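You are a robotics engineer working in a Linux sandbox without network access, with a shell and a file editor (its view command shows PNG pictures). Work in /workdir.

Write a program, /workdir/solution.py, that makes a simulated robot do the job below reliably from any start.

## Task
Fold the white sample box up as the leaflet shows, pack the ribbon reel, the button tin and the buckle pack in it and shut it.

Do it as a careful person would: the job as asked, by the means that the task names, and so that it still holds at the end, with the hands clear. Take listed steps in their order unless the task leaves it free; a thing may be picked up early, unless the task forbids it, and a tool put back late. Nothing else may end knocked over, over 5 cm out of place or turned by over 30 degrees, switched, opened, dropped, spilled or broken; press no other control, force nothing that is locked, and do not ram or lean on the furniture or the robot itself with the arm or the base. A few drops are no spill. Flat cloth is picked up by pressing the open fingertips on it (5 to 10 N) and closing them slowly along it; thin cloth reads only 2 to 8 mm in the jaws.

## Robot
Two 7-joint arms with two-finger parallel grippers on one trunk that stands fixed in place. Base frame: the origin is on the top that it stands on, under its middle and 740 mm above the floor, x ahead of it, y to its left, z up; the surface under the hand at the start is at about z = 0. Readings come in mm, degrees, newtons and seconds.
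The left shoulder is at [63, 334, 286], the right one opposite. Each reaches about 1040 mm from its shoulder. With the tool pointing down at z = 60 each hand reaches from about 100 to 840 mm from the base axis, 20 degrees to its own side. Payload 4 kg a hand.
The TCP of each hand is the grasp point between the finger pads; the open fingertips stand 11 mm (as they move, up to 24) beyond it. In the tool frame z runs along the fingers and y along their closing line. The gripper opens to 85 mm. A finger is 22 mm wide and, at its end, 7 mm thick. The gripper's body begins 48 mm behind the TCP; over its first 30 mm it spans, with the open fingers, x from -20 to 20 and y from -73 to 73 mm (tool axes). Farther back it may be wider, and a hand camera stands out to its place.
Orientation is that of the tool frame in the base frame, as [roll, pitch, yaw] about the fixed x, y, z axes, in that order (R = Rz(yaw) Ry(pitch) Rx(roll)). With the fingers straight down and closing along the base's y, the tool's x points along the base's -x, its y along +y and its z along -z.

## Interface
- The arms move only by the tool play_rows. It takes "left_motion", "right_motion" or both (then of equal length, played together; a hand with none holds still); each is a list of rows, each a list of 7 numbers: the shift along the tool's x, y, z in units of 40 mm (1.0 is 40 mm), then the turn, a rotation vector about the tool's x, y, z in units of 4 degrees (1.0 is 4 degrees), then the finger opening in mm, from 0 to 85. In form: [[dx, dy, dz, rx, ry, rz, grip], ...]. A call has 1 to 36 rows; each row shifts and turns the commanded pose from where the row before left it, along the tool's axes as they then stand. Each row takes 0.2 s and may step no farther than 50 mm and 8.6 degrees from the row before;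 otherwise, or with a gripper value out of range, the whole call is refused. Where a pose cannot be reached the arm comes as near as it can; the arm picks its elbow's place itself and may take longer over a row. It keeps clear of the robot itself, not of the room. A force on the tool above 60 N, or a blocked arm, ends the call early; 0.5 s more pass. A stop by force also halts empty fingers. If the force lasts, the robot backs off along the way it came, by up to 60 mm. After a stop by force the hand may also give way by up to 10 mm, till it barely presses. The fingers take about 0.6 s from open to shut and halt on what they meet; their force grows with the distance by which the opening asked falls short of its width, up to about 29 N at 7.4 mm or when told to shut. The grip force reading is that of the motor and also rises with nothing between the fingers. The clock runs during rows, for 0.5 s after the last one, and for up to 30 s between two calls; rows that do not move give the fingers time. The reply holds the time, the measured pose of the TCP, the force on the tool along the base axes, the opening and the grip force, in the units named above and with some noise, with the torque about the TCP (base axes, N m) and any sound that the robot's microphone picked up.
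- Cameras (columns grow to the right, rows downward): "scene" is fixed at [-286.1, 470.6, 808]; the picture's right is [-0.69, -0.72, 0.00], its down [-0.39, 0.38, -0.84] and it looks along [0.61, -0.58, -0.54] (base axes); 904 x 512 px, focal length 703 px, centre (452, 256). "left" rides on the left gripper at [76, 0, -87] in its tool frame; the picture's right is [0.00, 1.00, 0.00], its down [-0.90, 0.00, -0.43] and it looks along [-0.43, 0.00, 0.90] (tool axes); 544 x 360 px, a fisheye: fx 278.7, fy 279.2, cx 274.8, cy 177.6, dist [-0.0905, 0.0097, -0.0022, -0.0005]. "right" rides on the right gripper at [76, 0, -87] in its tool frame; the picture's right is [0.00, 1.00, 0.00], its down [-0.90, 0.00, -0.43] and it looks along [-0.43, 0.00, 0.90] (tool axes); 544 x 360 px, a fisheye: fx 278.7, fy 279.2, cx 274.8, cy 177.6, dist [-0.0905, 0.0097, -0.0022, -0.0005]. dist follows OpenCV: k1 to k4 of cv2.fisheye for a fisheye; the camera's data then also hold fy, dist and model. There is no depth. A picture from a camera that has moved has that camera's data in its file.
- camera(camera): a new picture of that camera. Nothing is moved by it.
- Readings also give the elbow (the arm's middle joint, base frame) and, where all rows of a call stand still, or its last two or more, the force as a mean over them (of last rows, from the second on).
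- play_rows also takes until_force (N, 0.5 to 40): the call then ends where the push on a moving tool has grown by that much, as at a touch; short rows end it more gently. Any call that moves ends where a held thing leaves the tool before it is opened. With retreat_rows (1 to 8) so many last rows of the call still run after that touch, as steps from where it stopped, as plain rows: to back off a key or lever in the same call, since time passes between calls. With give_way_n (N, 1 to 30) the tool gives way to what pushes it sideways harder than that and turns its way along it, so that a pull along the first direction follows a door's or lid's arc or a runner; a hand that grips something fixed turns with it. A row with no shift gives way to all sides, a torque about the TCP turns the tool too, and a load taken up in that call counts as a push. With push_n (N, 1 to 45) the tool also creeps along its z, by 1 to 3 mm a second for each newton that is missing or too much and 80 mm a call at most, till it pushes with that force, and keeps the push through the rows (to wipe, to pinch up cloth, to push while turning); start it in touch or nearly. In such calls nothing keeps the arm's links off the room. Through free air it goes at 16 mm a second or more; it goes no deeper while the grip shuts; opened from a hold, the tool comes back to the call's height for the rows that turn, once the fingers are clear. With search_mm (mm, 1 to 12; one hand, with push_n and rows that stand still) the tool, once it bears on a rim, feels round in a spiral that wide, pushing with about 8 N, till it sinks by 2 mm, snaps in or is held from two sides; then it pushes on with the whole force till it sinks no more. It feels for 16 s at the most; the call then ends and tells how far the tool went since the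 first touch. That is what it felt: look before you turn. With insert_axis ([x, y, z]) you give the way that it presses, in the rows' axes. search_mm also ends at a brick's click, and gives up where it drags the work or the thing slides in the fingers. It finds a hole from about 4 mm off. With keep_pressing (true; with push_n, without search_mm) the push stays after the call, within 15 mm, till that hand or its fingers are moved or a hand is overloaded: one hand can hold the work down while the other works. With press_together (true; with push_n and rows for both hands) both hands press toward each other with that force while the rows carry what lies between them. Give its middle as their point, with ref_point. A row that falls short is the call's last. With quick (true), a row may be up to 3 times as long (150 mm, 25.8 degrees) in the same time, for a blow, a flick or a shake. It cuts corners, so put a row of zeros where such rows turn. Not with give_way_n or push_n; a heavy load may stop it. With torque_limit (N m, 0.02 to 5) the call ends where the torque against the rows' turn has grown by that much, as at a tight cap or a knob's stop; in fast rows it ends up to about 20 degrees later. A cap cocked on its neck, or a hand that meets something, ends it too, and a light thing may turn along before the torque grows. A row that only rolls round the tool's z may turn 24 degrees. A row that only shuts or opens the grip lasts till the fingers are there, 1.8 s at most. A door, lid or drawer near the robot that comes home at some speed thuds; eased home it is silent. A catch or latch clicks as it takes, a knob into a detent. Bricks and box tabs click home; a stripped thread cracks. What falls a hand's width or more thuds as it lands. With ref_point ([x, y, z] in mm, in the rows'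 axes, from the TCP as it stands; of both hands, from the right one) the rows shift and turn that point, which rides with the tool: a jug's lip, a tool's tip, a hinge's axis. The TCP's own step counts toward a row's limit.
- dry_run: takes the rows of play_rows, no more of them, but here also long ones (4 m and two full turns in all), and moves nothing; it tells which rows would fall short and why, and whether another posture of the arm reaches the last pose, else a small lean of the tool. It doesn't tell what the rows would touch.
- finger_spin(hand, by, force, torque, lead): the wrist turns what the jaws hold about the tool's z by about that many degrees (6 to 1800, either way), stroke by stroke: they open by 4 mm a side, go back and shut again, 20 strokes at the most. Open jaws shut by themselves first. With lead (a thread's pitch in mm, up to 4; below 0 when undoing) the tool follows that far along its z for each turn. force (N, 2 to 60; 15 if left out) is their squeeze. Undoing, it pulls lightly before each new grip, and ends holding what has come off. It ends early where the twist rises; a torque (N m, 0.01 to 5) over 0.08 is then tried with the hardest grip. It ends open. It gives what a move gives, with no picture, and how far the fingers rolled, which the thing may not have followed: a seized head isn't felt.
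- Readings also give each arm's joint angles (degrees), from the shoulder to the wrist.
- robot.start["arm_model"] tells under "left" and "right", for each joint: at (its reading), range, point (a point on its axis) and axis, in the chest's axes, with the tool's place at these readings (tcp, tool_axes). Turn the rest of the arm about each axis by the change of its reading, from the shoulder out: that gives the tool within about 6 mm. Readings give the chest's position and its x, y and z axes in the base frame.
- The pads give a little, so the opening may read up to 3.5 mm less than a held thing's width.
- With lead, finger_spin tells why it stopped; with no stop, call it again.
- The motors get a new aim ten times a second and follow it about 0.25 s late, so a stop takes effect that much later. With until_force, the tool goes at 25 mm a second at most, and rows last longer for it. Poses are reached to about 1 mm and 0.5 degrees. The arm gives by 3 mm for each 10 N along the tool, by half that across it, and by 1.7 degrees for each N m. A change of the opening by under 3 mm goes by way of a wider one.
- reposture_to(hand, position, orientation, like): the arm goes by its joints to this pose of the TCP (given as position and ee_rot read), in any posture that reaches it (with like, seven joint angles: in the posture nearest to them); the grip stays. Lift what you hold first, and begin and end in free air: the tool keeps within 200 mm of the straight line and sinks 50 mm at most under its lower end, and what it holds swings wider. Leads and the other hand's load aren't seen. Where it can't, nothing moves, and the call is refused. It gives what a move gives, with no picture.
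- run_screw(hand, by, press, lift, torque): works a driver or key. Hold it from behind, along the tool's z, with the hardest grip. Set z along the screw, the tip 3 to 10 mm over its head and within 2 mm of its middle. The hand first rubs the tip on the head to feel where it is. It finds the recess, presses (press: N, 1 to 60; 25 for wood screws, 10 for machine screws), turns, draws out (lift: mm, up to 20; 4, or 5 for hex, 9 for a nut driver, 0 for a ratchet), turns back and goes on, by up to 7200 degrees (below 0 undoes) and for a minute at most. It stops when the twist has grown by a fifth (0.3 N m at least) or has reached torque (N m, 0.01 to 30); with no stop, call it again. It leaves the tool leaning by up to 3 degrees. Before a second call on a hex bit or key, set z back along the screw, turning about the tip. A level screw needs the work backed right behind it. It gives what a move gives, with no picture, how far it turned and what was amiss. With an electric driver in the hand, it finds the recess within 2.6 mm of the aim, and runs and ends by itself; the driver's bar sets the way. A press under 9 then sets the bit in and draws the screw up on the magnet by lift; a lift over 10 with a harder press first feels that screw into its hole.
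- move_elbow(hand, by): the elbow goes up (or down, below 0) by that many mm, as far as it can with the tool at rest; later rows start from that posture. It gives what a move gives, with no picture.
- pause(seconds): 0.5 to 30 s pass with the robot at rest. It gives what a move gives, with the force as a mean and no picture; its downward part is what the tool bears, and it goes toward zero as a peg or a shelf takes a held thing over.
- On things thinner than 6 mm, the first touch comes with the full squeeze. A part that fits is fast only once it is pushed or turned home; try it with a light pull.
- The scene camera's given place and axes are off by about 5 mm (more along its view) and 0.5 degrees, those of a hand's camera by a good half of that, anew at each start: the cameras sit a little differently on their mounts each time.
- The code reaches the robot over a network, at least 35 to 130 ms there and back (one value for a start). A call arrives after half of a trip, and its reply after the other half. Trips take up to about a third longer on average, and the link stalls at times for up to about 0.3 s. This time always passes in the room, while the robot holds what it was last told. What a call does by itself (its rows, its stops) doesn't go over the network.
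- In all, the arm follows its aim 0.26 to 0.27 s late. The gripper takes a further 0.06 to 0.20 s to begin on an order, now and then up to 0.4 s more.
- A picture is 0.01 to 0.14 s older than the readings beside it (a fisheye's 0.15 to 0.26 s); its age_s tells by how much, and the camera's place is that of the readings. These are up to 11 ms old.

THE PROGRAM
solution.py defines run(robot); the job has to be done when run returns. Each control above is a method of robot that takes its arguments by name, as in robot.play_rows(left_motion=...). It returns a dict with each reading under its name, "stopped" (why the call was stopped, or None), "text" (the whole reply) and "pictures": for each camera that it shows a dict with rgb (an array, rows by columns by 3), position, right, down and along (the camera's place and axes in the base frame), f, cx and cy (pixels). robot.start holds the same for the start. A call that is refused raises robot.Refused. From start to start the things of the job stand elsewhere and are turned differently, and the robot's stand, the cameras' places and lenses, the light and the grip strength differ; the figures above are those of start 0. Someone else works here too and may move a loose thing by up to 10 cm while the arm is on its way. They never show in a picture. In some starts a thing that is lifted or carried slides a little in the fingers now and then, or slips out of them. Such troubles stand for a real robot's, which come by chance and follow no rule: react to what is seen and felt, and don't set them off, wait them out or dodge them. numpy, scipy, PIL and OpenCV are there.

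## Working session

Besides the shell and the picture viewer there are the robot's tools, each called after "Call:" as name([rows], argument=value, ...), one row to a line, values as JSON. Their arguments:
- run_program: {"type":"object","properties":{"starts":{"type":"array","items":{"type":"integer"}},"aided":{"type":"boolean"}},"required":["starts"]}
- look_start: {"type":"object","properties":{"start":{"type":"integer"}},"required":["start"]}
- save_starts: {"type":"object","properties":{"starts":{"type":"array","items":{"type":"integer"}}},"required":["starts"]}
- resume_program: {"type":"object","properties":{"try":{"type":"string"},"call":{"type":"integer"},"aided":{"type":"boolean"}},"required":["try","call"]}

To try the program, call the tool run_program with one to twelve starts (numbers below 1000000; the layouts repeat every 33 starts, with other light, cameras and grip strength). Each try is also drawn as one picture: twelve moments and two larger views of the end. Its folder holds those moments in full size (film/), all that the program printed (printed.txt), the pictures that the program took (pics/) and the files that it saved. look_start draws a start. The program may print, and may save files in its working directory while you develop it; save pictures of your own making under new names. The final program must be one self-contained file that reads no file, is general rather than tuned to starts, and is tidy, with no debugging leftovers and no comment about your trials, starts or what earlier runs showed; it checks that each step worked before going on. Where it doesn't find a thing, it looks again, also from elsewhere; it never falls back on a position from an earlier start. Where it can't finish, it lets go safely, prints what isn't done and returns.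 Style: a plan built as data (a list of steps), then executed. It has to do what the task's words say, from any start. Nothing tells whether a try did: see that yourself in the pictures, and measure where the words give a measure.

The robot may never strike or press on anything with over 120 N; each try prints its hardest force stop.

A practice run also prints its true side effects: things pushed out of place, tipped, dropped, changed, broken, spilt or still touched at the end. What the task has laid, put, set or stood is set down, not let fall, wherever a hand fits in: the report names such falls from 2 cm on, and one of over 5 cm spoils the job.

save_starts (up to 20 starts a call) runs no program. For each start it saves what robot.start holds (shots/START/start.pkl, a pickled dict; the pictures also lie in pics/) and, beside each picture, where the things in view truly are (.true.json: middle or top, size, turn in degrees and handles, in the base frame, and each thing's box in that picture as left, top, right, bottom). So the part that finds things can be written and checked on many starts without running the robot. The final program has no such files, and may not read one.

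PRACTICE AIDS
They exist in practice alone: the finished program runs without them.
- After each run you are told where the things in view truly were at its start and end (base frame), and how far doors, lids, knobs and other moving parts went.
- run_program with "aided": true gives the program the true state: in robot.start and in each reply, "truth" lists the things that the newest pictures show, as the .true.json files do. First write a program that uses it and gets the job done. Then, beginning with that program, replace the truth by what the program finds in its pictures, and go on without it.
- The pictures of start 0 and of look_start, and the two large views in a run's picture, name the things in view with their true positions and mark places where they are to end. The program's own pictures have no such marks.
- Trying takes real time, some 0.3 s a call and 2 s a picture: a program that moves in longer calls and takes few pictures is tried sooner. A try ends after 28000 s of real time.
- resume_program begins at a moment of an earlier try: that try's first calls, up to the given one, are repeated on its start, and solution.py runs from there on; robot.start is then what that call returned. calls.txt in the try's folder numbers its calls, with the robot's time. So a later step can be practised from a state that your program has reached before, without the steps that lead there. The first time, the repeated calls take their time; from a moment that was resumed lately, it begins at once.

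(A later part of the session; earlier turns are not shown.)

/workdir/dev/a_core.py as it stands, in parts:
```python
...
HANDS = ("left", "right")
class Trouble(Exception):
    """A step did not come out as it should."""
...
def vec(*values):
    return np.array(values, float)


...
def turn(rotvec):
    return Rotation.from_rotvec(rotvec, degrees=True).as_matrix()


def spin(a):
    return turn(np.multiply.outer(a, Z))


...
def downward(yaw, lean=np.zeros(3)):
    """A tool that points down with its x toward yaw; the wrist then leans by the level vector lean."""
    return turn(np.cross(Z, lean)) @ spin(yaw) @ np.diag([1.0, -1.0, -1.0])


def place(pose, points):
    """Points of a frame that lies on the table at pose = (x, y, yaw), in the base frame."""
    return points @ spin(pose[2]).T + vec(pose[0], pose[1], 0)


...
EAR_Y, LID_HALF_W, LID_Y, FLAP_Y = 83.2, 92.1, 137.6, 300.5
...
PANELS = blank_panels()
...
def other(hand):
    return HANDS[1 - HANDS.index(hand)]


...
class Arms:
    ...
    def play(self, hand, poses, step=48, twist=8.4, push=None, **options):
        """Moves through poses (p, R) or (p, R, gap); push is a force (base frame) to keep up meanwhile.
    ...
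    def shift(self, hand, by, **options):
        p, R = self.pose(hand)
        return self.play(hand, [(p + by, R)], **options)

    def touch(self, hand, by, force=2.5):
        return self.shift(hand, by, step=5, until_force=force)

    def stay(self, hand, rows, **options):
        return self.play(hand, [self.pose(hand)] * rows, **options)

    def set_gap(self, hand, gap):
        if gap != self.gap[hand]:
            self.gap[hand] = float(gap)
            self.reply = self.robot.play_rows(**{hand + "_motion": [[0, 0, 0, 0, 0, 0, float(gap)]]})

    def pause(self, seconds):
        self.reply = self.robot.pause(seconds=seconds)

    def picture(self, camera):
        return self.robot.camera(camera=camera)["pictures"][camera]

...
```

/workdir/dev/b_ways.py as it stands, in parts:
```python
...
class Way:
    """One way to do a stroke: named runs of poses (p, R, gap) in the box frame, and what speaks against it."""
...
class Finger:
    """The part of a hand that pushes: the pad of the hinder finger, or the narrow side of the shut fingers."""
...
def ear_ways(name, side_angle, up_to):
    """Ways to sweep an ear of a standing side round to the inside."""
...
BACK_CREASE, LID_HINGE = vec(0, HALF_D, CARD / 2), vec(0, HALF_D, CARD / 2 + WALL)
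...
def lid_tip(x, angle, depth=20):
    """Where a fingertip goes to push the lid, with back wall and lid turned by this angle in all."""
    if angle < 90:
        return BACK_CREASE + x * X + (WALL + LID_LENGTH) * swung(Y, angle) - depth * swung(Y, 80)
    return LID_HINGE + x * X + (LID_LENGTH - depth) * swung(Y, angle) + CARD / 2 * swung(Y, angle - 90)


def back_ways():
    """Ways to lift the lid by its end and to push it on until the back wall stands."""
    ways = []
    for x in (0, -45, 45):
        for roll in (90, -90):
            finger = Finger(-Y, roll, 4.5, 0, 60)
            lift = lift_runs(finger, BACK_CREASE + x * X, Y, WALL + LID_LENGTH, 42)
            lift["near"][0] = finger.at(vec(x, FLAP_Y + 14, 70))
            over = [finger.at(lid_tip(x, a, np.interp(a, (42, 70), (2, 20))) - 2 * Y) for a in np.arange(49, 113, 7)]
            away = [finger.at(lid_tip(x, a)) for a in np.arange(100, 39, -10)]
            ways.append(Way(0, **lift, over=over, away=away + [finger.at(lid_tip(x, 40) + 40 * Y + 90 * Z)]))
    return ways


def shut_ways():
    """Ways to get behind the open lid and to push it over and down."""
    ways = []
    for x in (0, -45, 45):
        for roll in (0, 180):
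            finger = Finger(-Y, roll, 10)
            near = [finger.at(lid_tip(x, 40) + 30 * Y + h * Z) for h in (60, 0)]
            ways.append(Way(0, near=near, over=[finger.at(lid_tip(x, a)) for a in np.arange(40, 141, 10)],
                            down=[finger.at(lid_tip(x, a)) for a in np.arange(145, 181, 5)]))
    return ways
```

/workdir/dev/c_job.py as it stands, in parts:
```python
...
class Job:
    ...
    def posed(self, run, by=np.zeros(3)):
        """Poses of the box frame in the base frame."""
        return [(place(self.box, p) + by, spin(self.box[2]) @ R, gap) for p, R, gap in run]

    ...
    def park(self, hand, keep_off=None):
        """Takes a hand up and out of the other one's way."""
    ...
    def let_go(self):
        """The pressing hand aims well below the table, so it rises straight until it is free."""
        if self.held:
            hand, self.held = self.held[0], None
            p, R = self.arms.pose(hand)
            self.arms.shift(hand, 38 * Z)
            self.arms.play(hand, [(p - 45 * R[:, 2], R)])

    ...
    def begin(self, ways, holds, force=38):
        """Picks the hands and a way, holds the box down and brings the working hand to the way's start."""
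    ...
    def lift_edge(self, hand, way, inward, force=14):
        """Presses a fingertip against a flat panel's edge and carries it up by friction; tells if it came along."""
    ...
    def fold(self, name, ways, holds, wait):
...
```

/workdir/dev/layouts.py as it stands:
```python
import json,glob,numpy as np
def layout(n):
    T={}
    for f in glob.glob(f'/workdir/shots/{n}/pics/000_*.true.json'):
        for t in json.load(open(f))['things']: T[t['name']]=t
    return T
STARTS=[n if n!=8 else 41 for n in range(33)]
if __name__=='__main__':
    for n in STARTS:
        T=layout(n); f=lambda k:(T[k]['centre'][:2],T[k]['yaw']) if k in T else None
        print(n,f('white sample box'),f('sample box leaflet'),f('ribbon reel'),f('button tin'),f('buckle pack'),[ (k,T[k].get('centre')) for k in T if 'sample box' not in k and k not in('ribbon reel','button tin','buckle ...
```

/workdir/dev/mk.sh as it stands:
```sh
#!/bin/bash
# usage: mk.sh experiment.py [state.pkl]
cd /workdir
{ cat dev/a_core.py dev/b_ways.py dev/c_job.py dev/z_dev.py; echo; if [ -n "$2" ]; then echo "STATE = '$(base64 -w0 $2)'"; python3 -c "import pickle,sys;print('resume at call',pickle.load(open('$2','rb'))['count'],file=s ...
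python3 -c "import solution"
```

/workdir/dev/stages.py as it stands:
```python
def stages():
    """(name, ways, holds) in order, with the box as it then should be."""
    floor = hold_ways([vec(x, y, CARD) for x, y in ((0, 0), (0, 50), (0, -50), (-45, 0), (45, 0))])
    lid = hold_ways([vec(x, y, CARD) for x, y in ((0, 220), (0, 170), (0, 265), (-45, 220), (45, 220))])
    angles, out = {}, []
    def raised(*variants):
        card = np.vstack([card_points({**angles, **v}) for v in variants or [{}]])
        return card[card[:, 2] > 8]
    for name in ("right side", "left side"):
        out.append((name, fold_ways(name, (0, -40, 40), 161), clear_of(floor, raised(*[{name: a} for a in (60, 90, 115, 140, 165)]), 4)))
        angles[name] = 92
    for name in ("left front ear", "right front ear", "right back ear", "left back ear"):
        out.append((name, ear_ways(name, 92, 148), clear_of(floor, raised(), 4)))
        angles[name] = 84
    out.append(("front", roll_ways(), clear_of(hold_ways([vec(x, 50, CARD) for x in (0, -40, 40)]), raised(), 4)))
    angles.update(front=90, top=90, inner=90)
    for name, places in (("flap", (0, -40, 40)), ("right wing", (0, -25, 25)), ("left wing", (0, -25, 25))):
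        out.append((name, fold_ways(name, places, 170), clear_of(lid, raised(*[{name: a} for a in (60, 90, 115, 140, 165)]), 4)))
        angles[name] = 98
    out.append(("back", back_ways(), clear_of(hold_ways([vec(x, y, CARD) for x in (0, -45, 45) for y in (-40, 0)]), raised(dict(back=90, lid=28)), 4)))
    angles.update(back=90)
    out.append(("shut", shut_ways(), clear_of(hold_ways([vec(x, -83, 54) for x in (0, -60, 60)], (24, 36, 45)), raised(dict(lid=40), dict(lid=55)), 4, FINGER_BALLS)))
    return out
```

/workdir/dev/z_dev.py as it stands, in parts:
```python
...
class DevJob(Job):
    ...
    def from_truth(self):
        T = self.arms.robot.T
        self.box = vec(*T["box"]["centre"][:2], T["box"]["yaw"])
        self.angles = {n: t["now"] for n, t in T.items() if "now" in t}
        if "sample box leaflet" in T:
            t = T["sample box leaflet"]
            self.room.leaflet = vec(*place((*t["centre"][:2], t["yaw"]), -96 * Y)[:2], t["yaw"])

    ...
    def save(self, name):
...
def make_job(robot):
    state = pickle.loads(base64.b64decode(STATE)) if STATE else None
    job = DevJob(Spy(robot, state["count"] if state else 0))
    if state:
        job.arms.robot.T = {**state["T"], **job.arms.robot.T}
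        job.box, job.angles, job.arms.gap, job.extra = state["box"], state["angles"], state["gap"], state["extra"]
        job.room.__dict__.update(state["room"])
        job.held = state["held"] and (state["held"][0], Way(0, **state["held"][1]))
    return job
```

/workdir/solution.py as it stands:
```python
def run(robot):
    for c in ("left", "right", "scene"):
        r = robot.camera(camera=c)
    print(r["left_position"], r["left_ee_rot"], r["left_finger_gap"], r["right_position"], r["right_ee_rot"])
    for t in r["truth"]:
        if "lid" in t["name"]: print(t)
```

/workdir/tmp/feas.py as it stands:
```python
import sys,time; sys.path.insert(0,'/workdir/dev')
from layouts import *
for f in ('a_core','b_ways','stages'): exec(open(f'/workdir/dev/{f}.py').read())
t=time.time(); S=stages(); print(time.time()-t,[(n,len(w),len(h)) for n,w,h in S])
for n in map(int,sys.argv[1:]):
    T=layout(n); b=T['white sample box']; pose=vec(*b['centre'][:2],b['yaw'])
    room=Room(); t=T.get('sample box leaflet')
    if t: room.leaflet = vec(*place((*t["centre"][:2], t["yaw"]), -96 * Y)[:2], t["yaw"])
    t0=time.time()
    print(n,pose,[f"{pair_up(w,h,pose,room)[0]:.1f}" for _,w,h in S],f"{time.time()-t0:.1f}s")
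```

```bash
cd /workdir && sed -i 's/for y in (-40, 0)\]), raised(dict(back=90, lid=28))/for y in (-45, -20)]), raised(dict(back=90, lid=18))/' dev/stages.py && sed -i 's/np.arange(49, 113, 7)/np.arange(49, 106, 7)/; s/np.arange(100, 39, -10)/np.arange(90, 39, -10)/' dev/b_ways.py && python3 tmp/feas.py 0 28 && cat > dev/x4.py <<'E'
def ear(job, name, ways, holds):
    arms = job.arms
    hand, way = job.begin(ways, holds)
    arms.play(hand, job.posed(way.runs["near"] + way.runs["sweep"]))
    arms.pause(3)
    job.note("swept", hand, arms.reply[hand + "_mean force"])
    arms.play(hand, job.posed(way.runs["away"]))
    job.note("away", hand)


def front(job, ways, holds):
    arms = job.arms
    for k in range(3):
        hand, way = job.begin(ways, holds)
        if job.lift_edge(hand, way, Y): break
        arms.shift(hand, 25 * Z - 20 * spin(job.box[2]) @ Y)
    arms.play(hand, job.posed(way.runs["under"] + way.runs["up"]))
    runs = way.runs
    def note(s): job.note(s, hand, arms.reply[hand + "_finger_gap"], arms.reply[hand + "_grip_force"])
    note("up")
    if arms.play(hand, job.posed(runs["over"] + runs["down"]), until_force=20):
        note("JAM"); raise Trouble("jam")
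    note("down")
    arms.play(hand, job.posed(runs["pinch"])); note("pinch")
    Rb = spin(job.box[2])
    for k in range(3):
        if arms.reply[hand + "_finger_gap"] < 12: break
        arms.shift(hand, Rb @ vec(0, -4, 2)); note("shove")
    arms.set_gap(hand, 30); note("open")
    arms.shift(hand, 60 * Z)
    p, R = arms.pose(hand)
    arms.play(hand, [(place(job.box, vec(0, -79, 24 + 64)), R, 0)] * 3)
    arms.touch(hand, -15 * Z, 3)
    note("top")
    arms.stay(hand, 8, push=-22 * Z)
    note("press")
    arms.shift(hand, 50 * Z)
    note("free")


def back(job, ways, holds):
    arms = job.arms
    hand, way = job.begin(ways, holds, 20)
    job.lift_edge(hand, way, -Y, 7)
    for k in range(0, len(way.runs["over"]), 3):
        arms.play(hand, job.posed(way.runs["over"][k:k + 3]))
        job.note("over", hand)
    arms.pause(4)
    job.note("over", hand, arms.reply[hand + "_mean force"])
    arms.play(hand, job.posed(way.runs["away"]))
    job.note("away", hand)
    job.let_go()
    job.save("back")


def shut(job, ways, holds):
    arms = job.arms
    hand, way = job.begin(ways, holds, 15)
    arms.play(hand, job.posed(way.runs["near"] + way.runs["over"][:5]))
    job.note("up", hand)
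    for pose in way.runs["over"][5:]:
        arms.play(hand, job.posed([pose]))
        job.note("over", hand)
    job.let_go()
    job.park(other(hand))
    job.save("half")
    for pose in way.runs["down"]:
        stopped = arms.play(hand, job.posed([pose]), until_force=12)
        job.note("down", hand)
        if stopped: break
    arms.picture("scene"); arms.picture(other(hand))
    arms.pause(4)
    job.note("shut", hand, arms.reply[hand + "_mean force"])
    arms.shift(hand, 100 * Z)
    job.note("free", hand)
    arms.pause(5)
    job.note("free", hand)


def run(robot):
    job = make_job(robot); job.from_truth()
    for name, ways, holds in stages():
        job.from_truth()
        if "ear" in name: ear(job, name, ear_ways(name, job.angles[PANELS[name][0]], 148), holds)
        elif name in ("front", "back", "shut"): globals()[name](job, ways, holds)
        else: job.fold(name, ways, holds, 4)
E
sed -i 's#dev/c_job.py dev/z_dev.py#dev/c_job.py dev/stages.py dev/z_dev.py#' dev/mk.sh; dev/mk.sh x4.py
```

```text
1.3203561305999756 [('right side', 6, 1084), ('left side', 6, 946), ('left front ear', 8, 1194), ('right front ear', 8, 1175), ('right back ear', 8, 1156), ('left back ear', 8, 1137), ('front', 2, 578), ('flap', 6, 1099), ('right wing', 6, 992), ('left wing', 6, 915), ('back', 6, 58), ('shut', 6, 290)]
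0 [ 462. -267.   12.] ['4.2', '4.6', '3.6', '3.6', '4.8', '3.6', '4.2', '4.3', '4.2', '4.3', '4.7', '4.6'] 2.1s
28 [ 499. -244.    6.] ['4.2', '4.2', '3.6', '3.6', '4.8', '3.6', '3.9', '4.3', '4.2', '4.3', '4.1', '4.4'] 2.1s
```

Call:
run_program(starts=[0,33], aided=true)

```text
start 0: the program ran to its end; ended at 343 s after 214 calls; force stops 0; side effects: none; picture: runs/042_start0/film.png
truly, at the start (base frame, mm): white sample box middle [462.0, -267.0, 2.0], turned 12.0 degrees; ribbon reel middle [793.0, -621.0, 19.0], turned 44.0 degrees; white sample box inside top [461.0, -265.0, 3.0], turned 12.0 degrees; button tin middle [735.0, -559.0, 18.0], turned 44.0 degrees; buckle pack middle [667.0, -488.0, 18.0], turned 44.0 degrees; sample box leaflet middle [281.0, -534.0, 133.0], turned 152.0 degrees; white sample box right lid wing middle [525.0, -26.0, 2.0], turned to 0.0 degrees (shut 90.0, open 0.0); white sample box inner wall middle [497.0, -433.0, 2.0], turned to -0.0 degrees (shut 90.0, open 0.0); white sample box right back ear middle [558.0, -132.0, 2.0], turned to 0.0 degrees (shut 90.0, open 0.0); white sample box left front ear middle [366.0, -402.0, 2.0], turned to -0.0 degrees (shut 90.0, open 0.0); white sample box wall top middle [491.0, -405.0, 2.0], turned to -0.0 degrees (shut 90.0, open 0.0); white sample box lid middle [416.0, -52.0, 2.0], turned to -0.0 degrees (shut 90.0, open 0.0); white sample box front wall middle [485.0, -377.0, 2.0], turned to -0.0 degrees (shut 90.0, open 0.0); white sample box back wall middle [438.0, -157.0, 2.0], turned to -0.0 degrees (shut 90.0, open 0.0); white sample box lid flap middle [395.0, 48.0, 2.0], turned to 0.0 degrees (shut 90.0, open 0.0); white sample box right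 side middle [581.0, -241.0, 2.0], turned to 0.0 degrees (shut 90.0, open 0.0)
truly, at the end (base frame, mm): white sample box middle [457.0, -270.0, 2.0], turned 13.0 degrees; ribbon reel middle [793.0, -621.0, 19.0], turned 44.0 degrees; white sample box inside top [457.0, -268.0, 3.0], turned 13.0 degrees; button tin middle [735.0, -559.0, 18.0], turned 44.0 degrees; buckle pack middle [667.0, -488.0, 18.0], turned 44.0 degrees; white sample box wall top middle [476.0, -351.0, 53.0], turned to 87.5 degrees (shut 90.0, open 0.0); white sample box left front ear middle [410.0, -366.0, 27.0], turned to 89.6 degrees (shut 90.0, open 0.0); white sample box inner wall middle [475.0, -348.0, 28.0], turned to 91.7 degrees (shut 90.0, open 0.0); white sample box front wall middle [477.0, -355.0, 27.0], turned to 89.4 degrees (shut 90.0, open 0.0); white sample box left side middle [363.0, -292.0, 27.0], turned to 90.1 degrees (shut 90.0, open 0.0); white sample box right front ear middle [541.0, -336.0, 27.0], turned to 89.6 degrees (shut 90.0, open 0.0); white sample box left back ear middle [371.0, -200.0, 27.0], turned to 82.2 degrees (shut 90.0, open 0.0); white sample box right side middle [551.0, -248.0, 27.0], turned to 90.1 degrees (shut 90.0, open 0.0); white sample box right back ear middle [504.0, -170.0, 27.0], turned to 82.2 degrees (shut 90.0, open 0.0); white sample box back wall middle [432.0, -161.0, 2.0], turned to 0.2 degrees (shut 90.0, open 0.0); sample box leaflet middle [281.0, -534.0, 133.0], turned 152.0 degrees
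truly, parts that move: white sample box right lid wing turns from 90 (shut) to 0 (open) degrees: 0 at the start, 0 to 165.3 on the way, 96.1 at the end; white sample box inner wall turns from 90 (shut) to 0 (open) degrees: -0 at the start, -0 to 109.5 on the way, 91.7 at the end; white sample box right back ear turns from 90 (shut) to 0 (open) degrees: 0 at the start, -78.2 to 145.6 on the way, 82.2 at the end; white sample box left front ear turns from 90 (shut) to 0 (open) degrees: -0 at the start, -78.7 to 146 on the way, 89.6 at the end; white sample box wall top turns from 90 (shut) to 0 (open) degrees: -0 at the start, -0 to 97.6 on the way, 87.5 at the end; white sample box lid turns from 90 (shut) to 0 (open) degrees: -0 at the start, -0.5 to 2.1 on the way, 2.1 at the end; white sample box front wall turns from 90 (shut) to 0 (open) degrees: -0 at the start, -0.1 to 90.4 on the way, 89.4 at the end; white sample box back wall turns from 90 (shut) to 0 (open) degrees: -0 at the start, -0.2 to 0.4 on the way, 0.2 at the end
 35.1] F[-0.4 -0.3  3.1] H[ 1.1  2.3 36.5] [-0.03, -0.48, 3.77] | 459 -266 12  lw=164
[163 t269] away left tcp[-88.6 257.2  82.5] F[-0.2 -0.1  0. ] H[ 1.9  1.9 37.7] | 459 -266 12  lw=95
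[177 t288] edge left tcp[-45.4 271.9  20.8] F[-0.7  7.   4.4] H[-1.6 -0.2 18.9] | 457 -269 13  
[178 t290] lifted left tcp[-45.5 213.  165.1] F[ 0.3 -0.5  0.5] H[-1.1 -0.5 19.6] [-0.  -1.7 -0.3] | 457 -270 13  
[179 t291] over left tcp[-44.2 152.9 197.6] F[ 1.1  0.3 -0.9] H[-1.4 -0.9 20. ] | 457 -270 13  
[180 t292] over left tcp[-44.5  72.2 219.2] F[ 0.8 -0.1 -0.3] H[-1.1  0.5 18.7] | 457 -270 13  
[181 t294] over left tcp[-45.2  21.9 212.6] F[ 1.  -0.5  0.2] H[-1.5 -0.5 19.9] | 457 -270 13  lid=2
[182 t298] over left tcp[-45.2  22.  212.6] F[-0.8  0.2  0.1] H[-1.2  0.2 19.7] [0.06, -0.1, 0.05] | 457 -270 13  
[183 t301] away left tcp[-46.  261.6 234. ] F[ 0.5 -0.1  0.3] H[-1.  -0.9 19.9] | 457 -270 13  
=== saved back at call 185
[192 t314] up left tcp[-46.3 135.1 218.8] F[-0.5 -0.3  0.1] H[ 1.8 -0.6 14.1] | 457 -270 13  
[193 t315] over left tcp[-45.4 104.1 215.3] F[-0.4 -0.4 -1.1] H[ 0.7 -0.3 14.6] | 457 -270 13  
[194 t316] over left tcp[-45.2  77.  219. ] F[-0.2  0.4 -0.1] H[ 0.6  0.1 13.7] | 457 -270 13  
[195 t317] over left tcp[-43.6  56.  209.3] F[0.4 0.4 0.1] H[ 1.1 -0.5 14. ] | 457 -270 13  
[196 t318] over left tcp[-44.2  29.4 199.4] F[-1.  -0.4 -0.2] H[ 0.3 -0.3 14.2] | 457 -270 13  
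[197 t318] over left tcp[-45.3   8.9 185.6] F[-0.7 -0.4  0.4] H[ 0.4 -0.8 14.8] | 457 -270 13  
[198 t319] over left tcp[-46.2  -7.1 168.1] F[0.3 0.1 0.8] H[ 0.6 -1.4 14. ] | 457 -270 13  
=== saved half at call 201
[202 t324] down left tcp[-44.6 -15.6 158. ] F[-1.1  0.2 -0.2] | 457 -270 13  
[203 t325] down left tcp[-46.  -22.8 148. ] F[ 0.8 -0.6  0.2] | 457 -270 13  
[204 t326] down left tcp[-44.6 -28.9 136.9] F[ 0.4  0.3 -0.1] | 457 -270 13  
[205 t327] down left tcp[-46.3 -34.7 124. ] F[-0.1  0.5  0.6] | 457 -270 13  
[206 t328] down left tcp[-44.4 -37.2 113. ] F[-0.1  0.2 -0.1] | 457 -270 13  
[207 t329] down left tcp[-45.5 -40.3  99.9] F[-0.   0.4  0.2] | 457 -270 13  
[208 t330] down left tcp[-43.9 -41.2  89.1] F[-0.8 -0.   0.2] | 457 -270 13  
[209 t332] down left tcp[-45.9 -42.6  76.3] F[ 0.1 -0.2  0.5] | 457 -270 13  
[212 t336] shut left tcp[-45.6 -42.7  76.8] F[-1.  -0.1  0. ] [-0.03, -0.07, -0.05] | 457 -270 13  
[213 t337] free left tcp[-45.6 -44.  176.4] F[ 0.1  0.1 -1.1] | 457 -270 13  
[214 t343] free left tcp[-45.4 -44.  177.4] F[ 1.1 -0.2  0.5] | 457 -270 13

start 33: the program ran to its end; ended at 339 s after 194 calls; force stops 0; side effects: none; picture: runs/042_start33/film.png
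truly, at the start (base frame, mm): white sample box middle [462.0, -267.0, 2.0], turned 12.0 degrees; ribbon reel middle [793.0, -621.0, 19.0], turned 44.0 degrees; white sample box inside top [461.0, -265.0, 3.0], turned 12.0 degrees; button tin middle [735.0, -559.0, 18.0], turned 44.0 degrees; buckle pack middle [667.0, -488.0, 18.0], turned 44.0 degrees; sample box leaflet middle [281.0, -534.0, 133.0], turned 152.0 degrees; white sample box left front ear middle [366.0, -402.0, 2.0], turned to -0.0 degrees (shut 90.0, open 0.0); white sample box left side middle [342.0, -292.0, 2.0], turned to 0.0 degrees (shut 90.0, open 0.0); white sample box right lid wing middle [525.0, -26.0, 2.0], turned to 0.0 degrees (shut 90.0, open 0.0); white sample box wall top middle [491.0, -405.0, 2.0], turned to -0.0 degrees (shut 90.0, open 0.0); white sample box inner wall middle [497.0, -433.0, 2.0], turned to -0.0 degrees (shut 90.0, open 0.0); white sample box front wall middle [485.0, -377.0, 2.0], turned to -0.0 degrees (shut 90.0, open 0.0); white sample box right back ear middle [558.0, -132.0, 2.0], turned to 0.0 degrees (shut 90.0, open 0.0); white sample box lid middle [416.0, -52.0, 2.0], turned to -0.0 degrees (shut 90.0, open 0.0); white sample box lid flap middle [395.0, 48.0, 2.0], turned to 0.0 degrees (shut 90.0, open 0.0); white sample box back wall middle [438.0, -157.0, 2.0], turned to -0.0 degrees (shut 90.0, open 0.0)
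truly, at the end (base frame, mm): white sample box middle [458.0, -266.0, 2.0], turned 12.0 degrees; ribbon reel middle [793.0, -621.0, 19.0], turned 44.0 degrees; white sample box inside top [457.0, -264.0, 3.0], turned 12.0 degrees; button tin middle [735.0, -559.0, 18.0], turned 44.0 degrees; buckle pack middle [667.0, -488.0, 18.0], turned 44.0 degrees; white sample box wall top middle [475.0, -348.0, 53.0], turned to 87.1 degrees (shut 90.0, open 0.0); white sample box left front ear middle [410.0, -362.0, 27.0], turned to 89.6 degrees (shut 90.0, open 0.0); white sample box inner wall middle [474.0, -344.0, 28.0], turned to 92.1 degrees (shut 90.0, open 0.0); white sample box front wall middle [476.0, -351.0, 27.0], turned to 89.4 degrees (shut 90.0, open 0.0); white sample box left side middle [363.0, -287.0, 27.0], turned to 90.1 degrees (shut 90.0, open 0.0); white sample box right front ear middle [541.0, -333.0, 27.0], turned to 89.6 degrees (shut 90.0, open 0.0); white sample box left back ear middle [373.0, -196.0, 27.0], turned to 83.2 degrees (shut 90.0, open 0.0); white sample box right side middle [552.0, -245.0, 27.0], turned to 89.9 degrees (shut 90.0, open 0.0); white sample box right back ear middle [506.0, -167.0, 27.0], turned to 82.7 degrees (shut 90.0, open 0.0); white sample box back wall middle [434.0, -156.0, 2.0], turned to 1.3 degrees (shut 90.0, open 0.0); sample box leaflet middle [281.0, -534.0, 133.0], turned 152.0 degrees
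truly, parts that move: white sample box left front ear turns from 90 (shut) to 0 (open) degrees: -0 at the start, -77.9 to 144.1 on the way, 89.6 at the end; white sample box left side turns from 90 (shut) to 0 (open) degrees: 0 at the start, 0 to 160.8 on the way, 90.1 at the end; white sample box right lid wing turns from 90 (shut) to 0 (open) degrees: 0 at the start, 0 to 165.2 on the way, 96.1 at the end; white sample box wall top turns from 90 (shut) to 0 (open) degrees: -0 at the start, -0 to 97.5 on the way, 87.1 at the end; white sample box inner wall turns from 90 (shut) to 0 (open) degrees: -0 at the start, -0 to 108.6 on the way, 92.1 at the end; white sample box front wall turns from 90 (shut) to 0 (open) degrees: -0 at the start, -0.1 to 90.2 on the way, 89.4 at the end; white sample box right back ear turns from 90 (shut) to 0 (open) degrees: 0 at the start, -77.7 to 146.2 on the way, 82.7 at the end; white sample box lid turns from 90 (shut) to 0 (open) degrees: -0 at the start, -0.5 to 3.4 on the way, 3.4 at the end
4.4] F[ 0.1 -0.5  2.7] H[ 0.8  0.6 37.7] [0.21, -0.78, 3.74] | 460 -264 12  lw=164
[145 t267] away left tcp[-89.  257.4  84.2] F[-0.2  0.1 -0.5] H[ 2.7  0.2 37.4] | 460 -264 12  lw=96
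[157 t284] edge left tcp[-44.7 272.3  21. ] F[-0.2  5.4  4.7] H[-0.4  0.1 20.2] | 458 -266 12  
[158 t286] lifted left tcp[-45.9 212.9 164.4] F[-0.8  0.5  0.5] H[-0.6 -0.2 20.3] [ 0.6 -1.1 -0.1] | 458 -266 12  
[159 t287] over left tcp[-44.4 151.1 199.4] F[-0.1 -1.   0.4] H[-0.5  0.7 19.9] | 458 -266 12  
[160 t288] over left tcp[-44.   75.6 217.7] F[-0.9 -0.   0.2] H[-0.6 -0.2 20.5] | 458 -266 12  
[161 t290] over left tcp[-45.7  20.5 213.9] F[-0.1 -0.4  0.3] H[ 0.1 -0.2 20.3] | 458 -266 12  lid=3
[162 t294] over left tcp[-45.8  20.6 213.9] F[ 0.2 -0.  -0.5] H[ 0.1 -1.  20.6] [-0.04, 0.2, -0.04] | 458 -266 12  
[163 t296] away left tcp[-43.8 259.6 232.6] F[-0.7  0.2  0.4] H[-0.1 -1.7 20.4] | 458 -266 12  
=== saved back at call 165
[172 t310] up left tcp[-45.9 134.8 216.2] F[-0.2 -0.1  0.3] H[ 2.   0.5 14.2] | 458 -266 12  
[173 t310] over left tcp[-45.8 102.9 218.9] F[ 0.5 -0.  -0.6] H[ 0.6 -0.5 14.2] | 458 -266 12  
[174 t311] over left tcp[-44.7  78.1 216.8] F[ 0.1 -0.  -0.3] H[ 1.5 -0.2 13.6] | 458 -266 12  
[175 t312] over left tcp[-44.3  53.6 209.9] F[-0.3  0.5  0.2] H[ 1.2 -0.3 13.6] | 458 -266 12  
[176 t313] over left tcp[-45.1  30.8 200.9] F[-1.1  0.4  0.7] H[ 0.8 -0.6 14.3] | 458 -266 12  
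[177 t314] over left tcp[-44.3   9.7 186.2] F[0.1 0.8 0.4] H[ 1.8 -0.5 14.7] | 458 -266 12  
[178 t314] over left tcp[-45.8  -7.8 169. ] F[-0.5  0.   1. ] H[ 1.3  0.1 14.9] | 458 -266 12  
=== saved half at call 181
[182 t319] down left tcp[-44.6 -15.2 159. ] F[-0.  -0.2  0.2] | 458 -266 12  
[183 t320] down left tcp[-44.9 -22.2 147.5] F[-0.2  0.2  0.5] | 458 -266 12  
[184 t322] down left tcp[-44.7 -29.6 136.6] F[-0.   0.8 -0.2] | 458 -266 12  
[185 t323] down left tcp[-45.2 -33.  125.1] F[-0.5 -1.   0.8] | 458 -266 12  
[186 t324] down left tcp[-44.7 -38.2 113.3] F[-0.1  0.2  0.8] | 458 -266 12  
[187 t325] down left tcp[-45.3 -39.9 100.4] F[-0.2 -0.5 -0.3] | 458 -266 12  
[188 t326] down left tcp[-44.4 -43.   88.7] F[-0.   0.3  0.2] | 458 -266 12  
[189 t327] down left tcp[-45.2 -42.4  75.7] F[-0.  -1.   0.7] | 458 -266 12  
[192 t332] shut left tcp[-45.2 -42.4  75.7] F[-0.1 -0.2 -0.9] [-0.01, -0.04, 0.07] | 458 -266 12  
[193 t333] free left tcp[-45.  -41.4 174.4] F[-0.4 -0.3  0.7] | 458 -266 12  
[194 t339] free left tcp[-45.  -41.1 174.7] F[ 0.8 -0.8 -0.4] | 458 -266 12
```

```bash
cd /workdir && grep -n "click\|pinch\|shove\|top \|press\|swept" runs/042_start*/printed.txt | cut -c1-230 | sed 's/axes.*heard/heard/' | cut -c1-200; python3 - <<'E'
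s=open('dev/z_dev.py').read()
s=s.replace("    return job\n","""    elif robot.start["clock"] > 1:
        for hand in HANDS:
            g = robot.start[hand + "_finger_gap"]
            job.arms.gap[hand] = 0.0 if g < 2 else min(85.0, g)
            if robot.start[hand + "_contact_force"][2] > 10: job.held = hand, None
        job.arms.picture("scene")
    return job
""")
open('dev/z_dev.py','w').write(s)
s=open('dev/b_ways.py').read()
old=s[s.index("def back_ways"):s.index("def shut_ways")]
new='''def back_ways():
    """Ways to take the lid by a wing and to swing it up until the back wall nearly stands."""
    ways = []
    for s in (1, -1):
        for yaw in (90, -90):
            for first, last in ((-15, 30), (-25, 15), (0, 30)):
                grip = vec(s * (LID_HALF_W - 3), 255, 26) - BACK_CREASE
                def at(angle, gap, up=0):
                    lean = np.interp(angle, (0, last + 40), (first, last))
                    R = turn(X * lean) @ turn(-s * 6 * Y) @ downward(yaw)
                    return BACK_CREASE + turn(X * angle) @ grip - (12 + up) * R[:, 2], R, gap
                swing = [at(a, 0) for a in np.linspace(0, last + 40, 9)]
                ways.append(Way((30 - last) / 10, near=[at(0, 30, 55), at(0, 30)], swing=swing,
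                                away=[at(last + 40, 50), at(last + 40, 50, 50)]))
    return ways


'''
s=s.replace(old,new)
open('dev/b_ways.py','w').write(s)
s=open('dev/x4.py').read()
old=s[s.index("def back("):s.index("def shut(")]
new='''def back(job, ways, holds):
    arms = job.arms
    hand, way = job.begin(ways, holds, 20)
    arms.play(hand, job.posed(way.runs["near"]))
    arms.set_gap(hand, 0)
    job.note("gripped", hand, arms.reply[hand + "_finger_gap"])
    for k in range(1, len(way.runs["swing"]), 2):
        arms.play(hand, job.posed(way.runs["swing"][k:k + 2]))
        job.note("swing", hand, arms.reply[hand + "_finger_gap"])
    arms.pause(4)
    job.note("over", hand, arms.reply[hand + "_mean force"])
    arms.set_gap(hand, 50)
    arms.play(hand, job.posed(way.runs["away"]))
    job.note("away", hand)
    job.let_go()
    job.save("back")


'''
s=s.replace(old,new)
s=s.replace("in stages():","in stages()[-2 if robot.start['clock'] > 1 else 0:]:")
open('dev/x4.py','w').write(s)
s=open('dev/b_ways.py').read()
s=s.replace("lid_tip(x, 40) + 30 * Y + h * Z) for h in (60, 0)","lid_tip(x, 30) + 30 * Y + h * Z) for h in (90, 0)").replace("np.arange(40, 141, 10)","np.arange(30, 141, 10)")
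open('dev/b_ways.py','w').write(s)
E
sed -i 's/raised(dict(back=90, lid=18))/raised(dict(back=75))/' dev/stages.py; python3 tmp/feas.py 0; dev/mk.sh x4.py
```

```text
runs/042_start0/printed.txt:11:[43 t68] swept right tcp[-61.  -59.1  42.9] F[ 0.1 -0.3  0.2] H[ 0.8  2.1 35.5] [0.52, -0.4, 0.31] | 466 -270 12  lfe=145 ls=87
runs/042_start0/printed.txt:13:[48 t82] swept right tcp[ 64.2 -59.5  42.2] F[-0.7  1.2 -0.6] H[ 0.3  2.2 34.9] [-0.1, -0.55, 0.0] | 466 -270 12  rs=87 rfe=144
runs/042_start0/printed.txt:15:[61 t103] swept right tcp[61.7 57.6 41. ] F[-0.8 -0.1  0.4] H[ 0.2  3.8 35.4] [-0.43, -0.09, 0.34] | 464 -269 12  rbe=145
runs/042_start0/printed.txt:17:[74 t132] swept left tcp[-63.7  59.9  42.2] F[0.1 0.4 0. ] H[-0.3  2.6 37.5] [0.2, 0.61, 0.02] | 462 -266 12  lbe=145
runs/042_start0/printed.txt:23:[94 t162] pinch right tcp[ -2.5 -81.7  31.3] F[-3.1  4.1  8.6] H[ 1.1  0.9 37.1] 9.2 28.9 | 461 -267 12  inner=110 top=71
runs/042_start0/printed.txt:25:   KEY 98 heard click, click
runs/042_start0/printed.txt:26:   TEXT 98  heard: click, click | stopped in row 3 (right hand): the force on the tool changed by as much as was asked; t
runs/042_start0/printed.txt:27:[98 t168] top right tcp[  2.1 -79.7  79. ] F[-0.  -0.6 -0.4] H[ 0.2  0.7 36.6] 0.1 22.2 | 461 -267 12  inner=98 top=82
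runs/042_start0/printed.txt:28:[99 t170] press right tcp[  2.3 -79.2  77.6] F[-5.2  1.6 22.7] H[ 0.6  0.7 36.7] 0.1 18.4 | 461 -267 12  inner=92 top=88
runs/042_start33/printed.txt:9:[32 t57] swept right tcp[-61.3 -59.6  41.6] F[ 0.3 -0.9  0. ] H[-0.6  2.5 36.2] [0.42, -0.28, 0.19] | 464 -271 12  lfe=144 ls=86
runs/042_start33/printed.txt:11:[36 t70] swept right tcp[ 61.3 -59.3  41.5] F[-0.7 -0.4 -0.8] H[-0.4  1.3 36.4] [-0.5, -0.18, -0.02] | 464 -271 12  rs=87 rfe=143
runs/042_start33/printed.txt:13:[49 t92] swept right tcp[63.  58.1 41.1] F[-0.3  0.3  0.8] H[-1.   1.4 37.7] [-0.45, 0.17, 0.11] | 461 -268 12  rbe=146
runs/042_start33/printed.txt:15:[61 t120] swept left tcp[-64.9  59.2  42.4] F[0.1 0.8 0.1] H[-1.2 -0.3 36.3] [0.18, 0.59, 0.06] | 457 -262 11  lbe=147
runs/042_start33/printed.txt:21:[78 t150] pinch right tcp[  0.3 -81.9  30.8] F[-0.5  4.5  3.4] H[-1.3  1.9 37.7] 9.1 26.2 | 458 -264 11  top=72 inner=109
runs/042_start33/printed.txt:23:   KEY 82 heard click, click
runs/042_start33/printed.txt:24:   TEXT 82  heard: click, click | stopped in row 3 (right hand): the force on the tool changed by as much as was asked; t
runs/042_start33/printed.txt:25:[82 t155] top right tcp[  0.3 -79.   78.9] F[ 0.2 -0.2  0.1] H[-1.4  0.5 37.8] 0.0 21.8 | 458 -264 11  top=81 inner=98
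runs/042_start33/printed.txt:26:[83 t157] press right tcp[  0.8 -78.9  77.6] F[-5.7  1.  20.8] H[-0.4  0.5 36.2] 0.0 17.8 | 458 -264 11  top=87 inner=92
1.1210479736328125 [('right side', 6, 1084), ('left side', 6, 946), ('left front ear', 8, 1194), ('right front ear', 8, 1175), ('right back ear', 8, 1156), ('left back ear', 8, 1137), ('front', 2, 578), ('flap', 6, 1099), ('right wing', 6, 992), ('left wing', 6, 915), ('back', 12, 670), ('shut', 6, 290)]
0 [ 462. -267.   12.] ['4.2', '4.6', '3.6', '3.6', '4.8', '3.6', '4.2', '4.3', '4.2', '4.3', '4.8', '4.6'] 1.6s
```

Call:
resume_program(try="042_start33", call=145, aided=true)

```text
start 33: the program ran to its end; ended at 350 s after 54 calls; force stops 0; side effects: none; picture: runs/043_start33/film.png
truly, at the start (base frame, mm): white sample box middle [462.0, -267.0, 2.0], turned 12.0 degrees; ribbon reel middle [793.0, -621.0, 19.0], turned 44.0 degrees; white sample box inside top [461.0, -265.0, 3.0], turned 12.0 degrees; button tin middle [735.0, -559.0, 18.0], turned 44.0 degrees; buckle pack middle [667.0, -488.0, 18.0], turned 44.0 degrees; sample box leaflet middle [281.0, -534.0, 133.0], turned 152.0 degrees; white sample box left front ear middle [366.0, -402.0, 2.0], turned to -0.0 degrees (shut 90.0, open 0.0); white sample box left side middle [342.0, -292.0, 2.0], turned to 0.0 degrees (shut 90.0, open 0.0); white sample box right lid wing middle [525.0, -26.0, 2.0], turned to 0.0 degrees (shut 90.0, open 0.0); white sample box wall top middle [491.0, -405.0, 2.0], turned to -0.0 degrees (shut 90.0, open 0.0); white sample box inner wall middle [497.0, -433.0, 2.0], turned to -0.0 degrees (shut 90.0, open 0.0); white sample box front wall middle [485.0, -377.0, 2.0], turned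 to -0.0 degrees (shut 90.0, open 0.0); white sample box right back ear middle [558.0, -132.0, 2.0], turned to 0.0 degrees (shut 90.0, open 0.0); white sample box lid middle [416.0, -52.0, 2.0], turned to -0.0 degrees (shut 90.0, open 0.0); white sample box lid flap middle [395.0, 48.0, 2.0], turned to 0.0 degrees (shut 90.0, open 0.0); white sample box back wall middle [438.0, -157.0, 2.0], turned to -0.0 degrees (shut 90.0, open 0.0)
truly, at the end (base frame, mm): white sample box middle [461.0, -268.0, 2.0], turned 13.0 degrees; ribbon reel middle [793.0, -621.0, 19.0], turned 44.0 degrees; white sample box inside top [460.0, -266.0, 3.0], turned 13.0 degrees; button tin middle [735.0, -559.0, 18.0], turned 44.0 degrees; buckle pack middle [667.0, -488.0, 18.0], turned 44.0 degrees; white sample box wall top middle [479.0, -349.0, 53.0], turned to 87.4 degrees (shut 90.0, open 0.0); white sample box left front ear middle [413.0, -364.0, 28.0], turned to 89.6 degrees (shut 90.0, open 0.0); white sample box inner wall middle [479.0, -345.0, 28.0], turned to 91.8 degrees (shut 90.0, open 0.0); white sample box front wall middle [480.0, -352.0, 27.0], turned to 89.4 degrees (shut 90.0, open 0.0); white sample box left side middle [366.0, -289.0, 27.0], turned to 89.1 degrees (shut 90.0, open 0.0); white sample box right front ear middle [545.0, -334.0, 28.0], turned to 89.6 degrees (shut 90.0, open 0.0); white sample box left back ear middle [375.0, -199.0, 27.0], turned to 83.8 degrees (shut 90.0, open 0.0); white sample box right side middle [555.0, -246.0, 27.0], turned to 89.1 degrees (shut 90.0, open 0.0); white sample box right back ear middle [508.0, -168.0, 27.0], turned to 82.9 degrees (shut 90.0, open 0.0); white sample box back wall middle [436.0, -159.0,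 8.0], turned to 15.7 degrees (shut 90.0, open 0.0); white sample box left lid wing middle [329.0, -94.0, 76.0], turned to 94.7 degrees (shut 90.0, open 0.0)
truly, parts that move: white sample box left front ear turns from 90 (shut) to 0 (open) degrees: -0 at the start, -77.7 to 144.7 on the way, 89.6 at the end; white sample box left side turns from 90 (shut) to 0 (open) degrees: 0 at the start, 0 to 160.7 on the way, 89.1 at the end; white sample box right lid wing turns from 90 (shut) to 0 (open) degrees: 0 at the start, 0 to 167.7 on the way, 94.1 at the end; white sample box wall top turns from 90 (shut) to 0 (open) degrees: -0 at the start, -0 to 97.3 on the way, 87.4 at the end; white sample box inner wall turns from 90 (shut) to 0 (open) degrees: -0 at the start, -0 to 109.1 on the way, 91.8 at the end; white sample box front wall turns from 90 (shut) to 0 (open) degrees: -0 at the start, -0.1 to 89.9 on the way, 89.4 at the end; white sample box right back ear turns from 90 (shut) to 0 (open) degrees: 0 at the start, -77.6 to 146.5 on the way, 82.9 at the end; white sample box lid turns from 90 (shut) to 0 (open) degrees: -0 at the start, -0.5 to 36.3 on the way, 15.2 at the end
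6  1.8 19.3] 2.8 | 461 -266 13  rw=96 lw=95 flap=87 rbe=83 lbe=79 rs=90 ls=90 rfe=90 inner=91 top=88 lfe=90 front=89
[15 t288] swing right tcp[ 88.  240.5  87. ] F[ 2.1  2.7 -1.3] H[-0.3 -0.3 19. ] 2.8 | 461 -266 13  lid=3
[16 t289] swing right tcp[ 88.2 208.3 130.3] F[ 2.5  5.8 -1.2] H[-0.2 -0.5 19. ] 3.6 | 462 -267 13 tilt1 lid=16
[17 t290] swing right tcp[ 87.3 165.  161.7] F[ 1.3  4.5 -2.2] H[ 0.3 -0.9 20.1] 3.6 | 463 -269 12 tilt3 rw=92 lid=34 lbe=81
[18 t291] swing right tcp[ 88.8 115.2 182. ] F[4.  4.1 0.9] H[ 1.1 -3.1 20.5] 3.6 | 465 -271 10 tilt4 lid=36 rbe=85 lbe=85
[19 t296] over right tcp[ 88.3 115.  182.1] F[3.8 3.1 0.8] H[ 0.3 -3.1 20.6] [2.95, 4.19, 1.16] | 464 -270 11 tilt3 lid=34
[21 t300] away right tcp[ 82.3  90.1 219.8] F[ 0.4 -0.1  0.3] H[-1.6 -1.9 18.6] | 461 -267 13  rw=94 back=12 rbe=83
=== saved back at call 23
[31 t320] up left tcp[-45.6 172.1 204.8] F[-0.4 -1.1 -0.2] H[ 1.  -0.5 13.6] | 461 -268 13  lid=15
[32 t321] over left tcp[-45.2 135.1 216.5] F[ 0.6 -1.4 -0.2] H[ 0.5 -0.7 13.6] | 461 -268 13  
[33 t322] over left tcp[-44.6 102.8 219.3] F[0.3 0.2 0.1] H[ 0.4 -0.9 13.8] | 461 -268 13  
[34 t323] over left tcp[-45.3  78.1 215.9] F[-0.3  0.2  0.2] H[-0.4 -1.4 13.6] | 461 -268 13  
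[35 t324] over left tcp[-45.2  54.2 210.3] F[0.4 0.8 0. ] H[ 0.3 -1.3 14.6] | 461 -268 13  back=16
[36 t325] over left tcp[-44.7  30.3 200.7] F[ 0.7  0.  -0.1] H[ 0.6 -0.  14.8] | 461 -268 13  
[37 t325] over left tcp[-44.3  10.1 186.2] F[-0.1 -0.4 -0.1] H[ 0.2 -0.4 14.1] | 461 -268 13  
[38 t326] over left tcp[-45.1  -8.6 169.1] F[ 0.7 -0.9  0.8] H[ 0.2 -0.1 13.8] | 461 -268 13  
=== saved half at call 41
[42 t331] down left tcp[-44.6 -15.9 158.1] F[0.1 0.2 0.3] | 461 -268 13  
[43 t332] down left tcp[-45.2 -23.  147.9] F[-0.  -0.2 -0.1] | 461 -268 13  
[44 t333] down left tcp[-44.6 -28.4 136.9] F[-0.1  0.2  0.1] | 461 -268 13  
[45 t334] down left tcp[-44.5 -33.5 124.5] F[0.6 0.1 0.1] | 461 -268 13  
[46 t335] down left tcp[-45.8 -37.  113.1] F[-0.  -0.6 -0.4] | 461 -268 13  
[47 t336] down left tcp[-44.8 -40.5 100.3] F[-0.2 -0.8 -0.7] | 461 -268 13  
[48 t337] down left tcp[-45.  -42.3  88.7] F[-0.1 -0.1  0.9] | 461 -268 13  
[49 t338] down left tcp[-45.  -42.8  75.7] F[ 0.2 -0.5  0.1] | 461 -268 13  
[52 t343] shut left tcp[-45.  -42.9  75.8] F[-0.7  0.5 -0.3] [0.07, 0.01, -0.05] | 461 -268 13  
[53 t344] free left tcp[-45.2 -42.  174.2] F[-0.   0.3 -1. ] | 461 -268 13  
[54 t350] free left tcp[-45.2 -42.3 174.6] F[ 0.1  0.9 -1. ] | 461 -268 13
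```

```bash
cd /workdir && python3 - <<'E'
s=open('dev/x4.py').read()
s=s[:s.index("def shut(")]+'''
def shut(job, ways, holds):
    arms = job.arms
    hand, way = job.begin(ways, holds, 20)
    x = way.P[0][0]
    R = way.R[0]
    finger = Finger(-Y, 0 if np.allclose(Finger(-Y, 0, 10).R, R) else 180, 10)
    arms.play(hand, job.posed([finger.at(lid_tip(x, 20, 30) + 30 * Y + h * Z) for h in (120, 0)]))
    for a in (25, 32, 40, 50, 60, 70, 80, 90, 100, 110):
        arms.play(hand, job.posed([finger.at(lid_tip(x, a, 30 + max(0, a - 50) * 0.5) - 3 * Y)]))
        arms.pause(1)
        f = vec(*arms.reply[hand + "_mean force"]) @ spin(job.box[2])
        arms.picture("scene")
        job.note(f"over {a}", hand, np.round(f, 2).tolist(), "back" in arms.robot.seen)


def run(robot):
    job = make_job(robot); job.from_truth()
    for name, ways, holds in stages()[-2:]:
        job.from_truth()
        globals()[name](job, ways, holds)
'''
open('dev/x5.py','w').write(s)
E
dev/mk.sh x5.py
```

```text
(no output)
```

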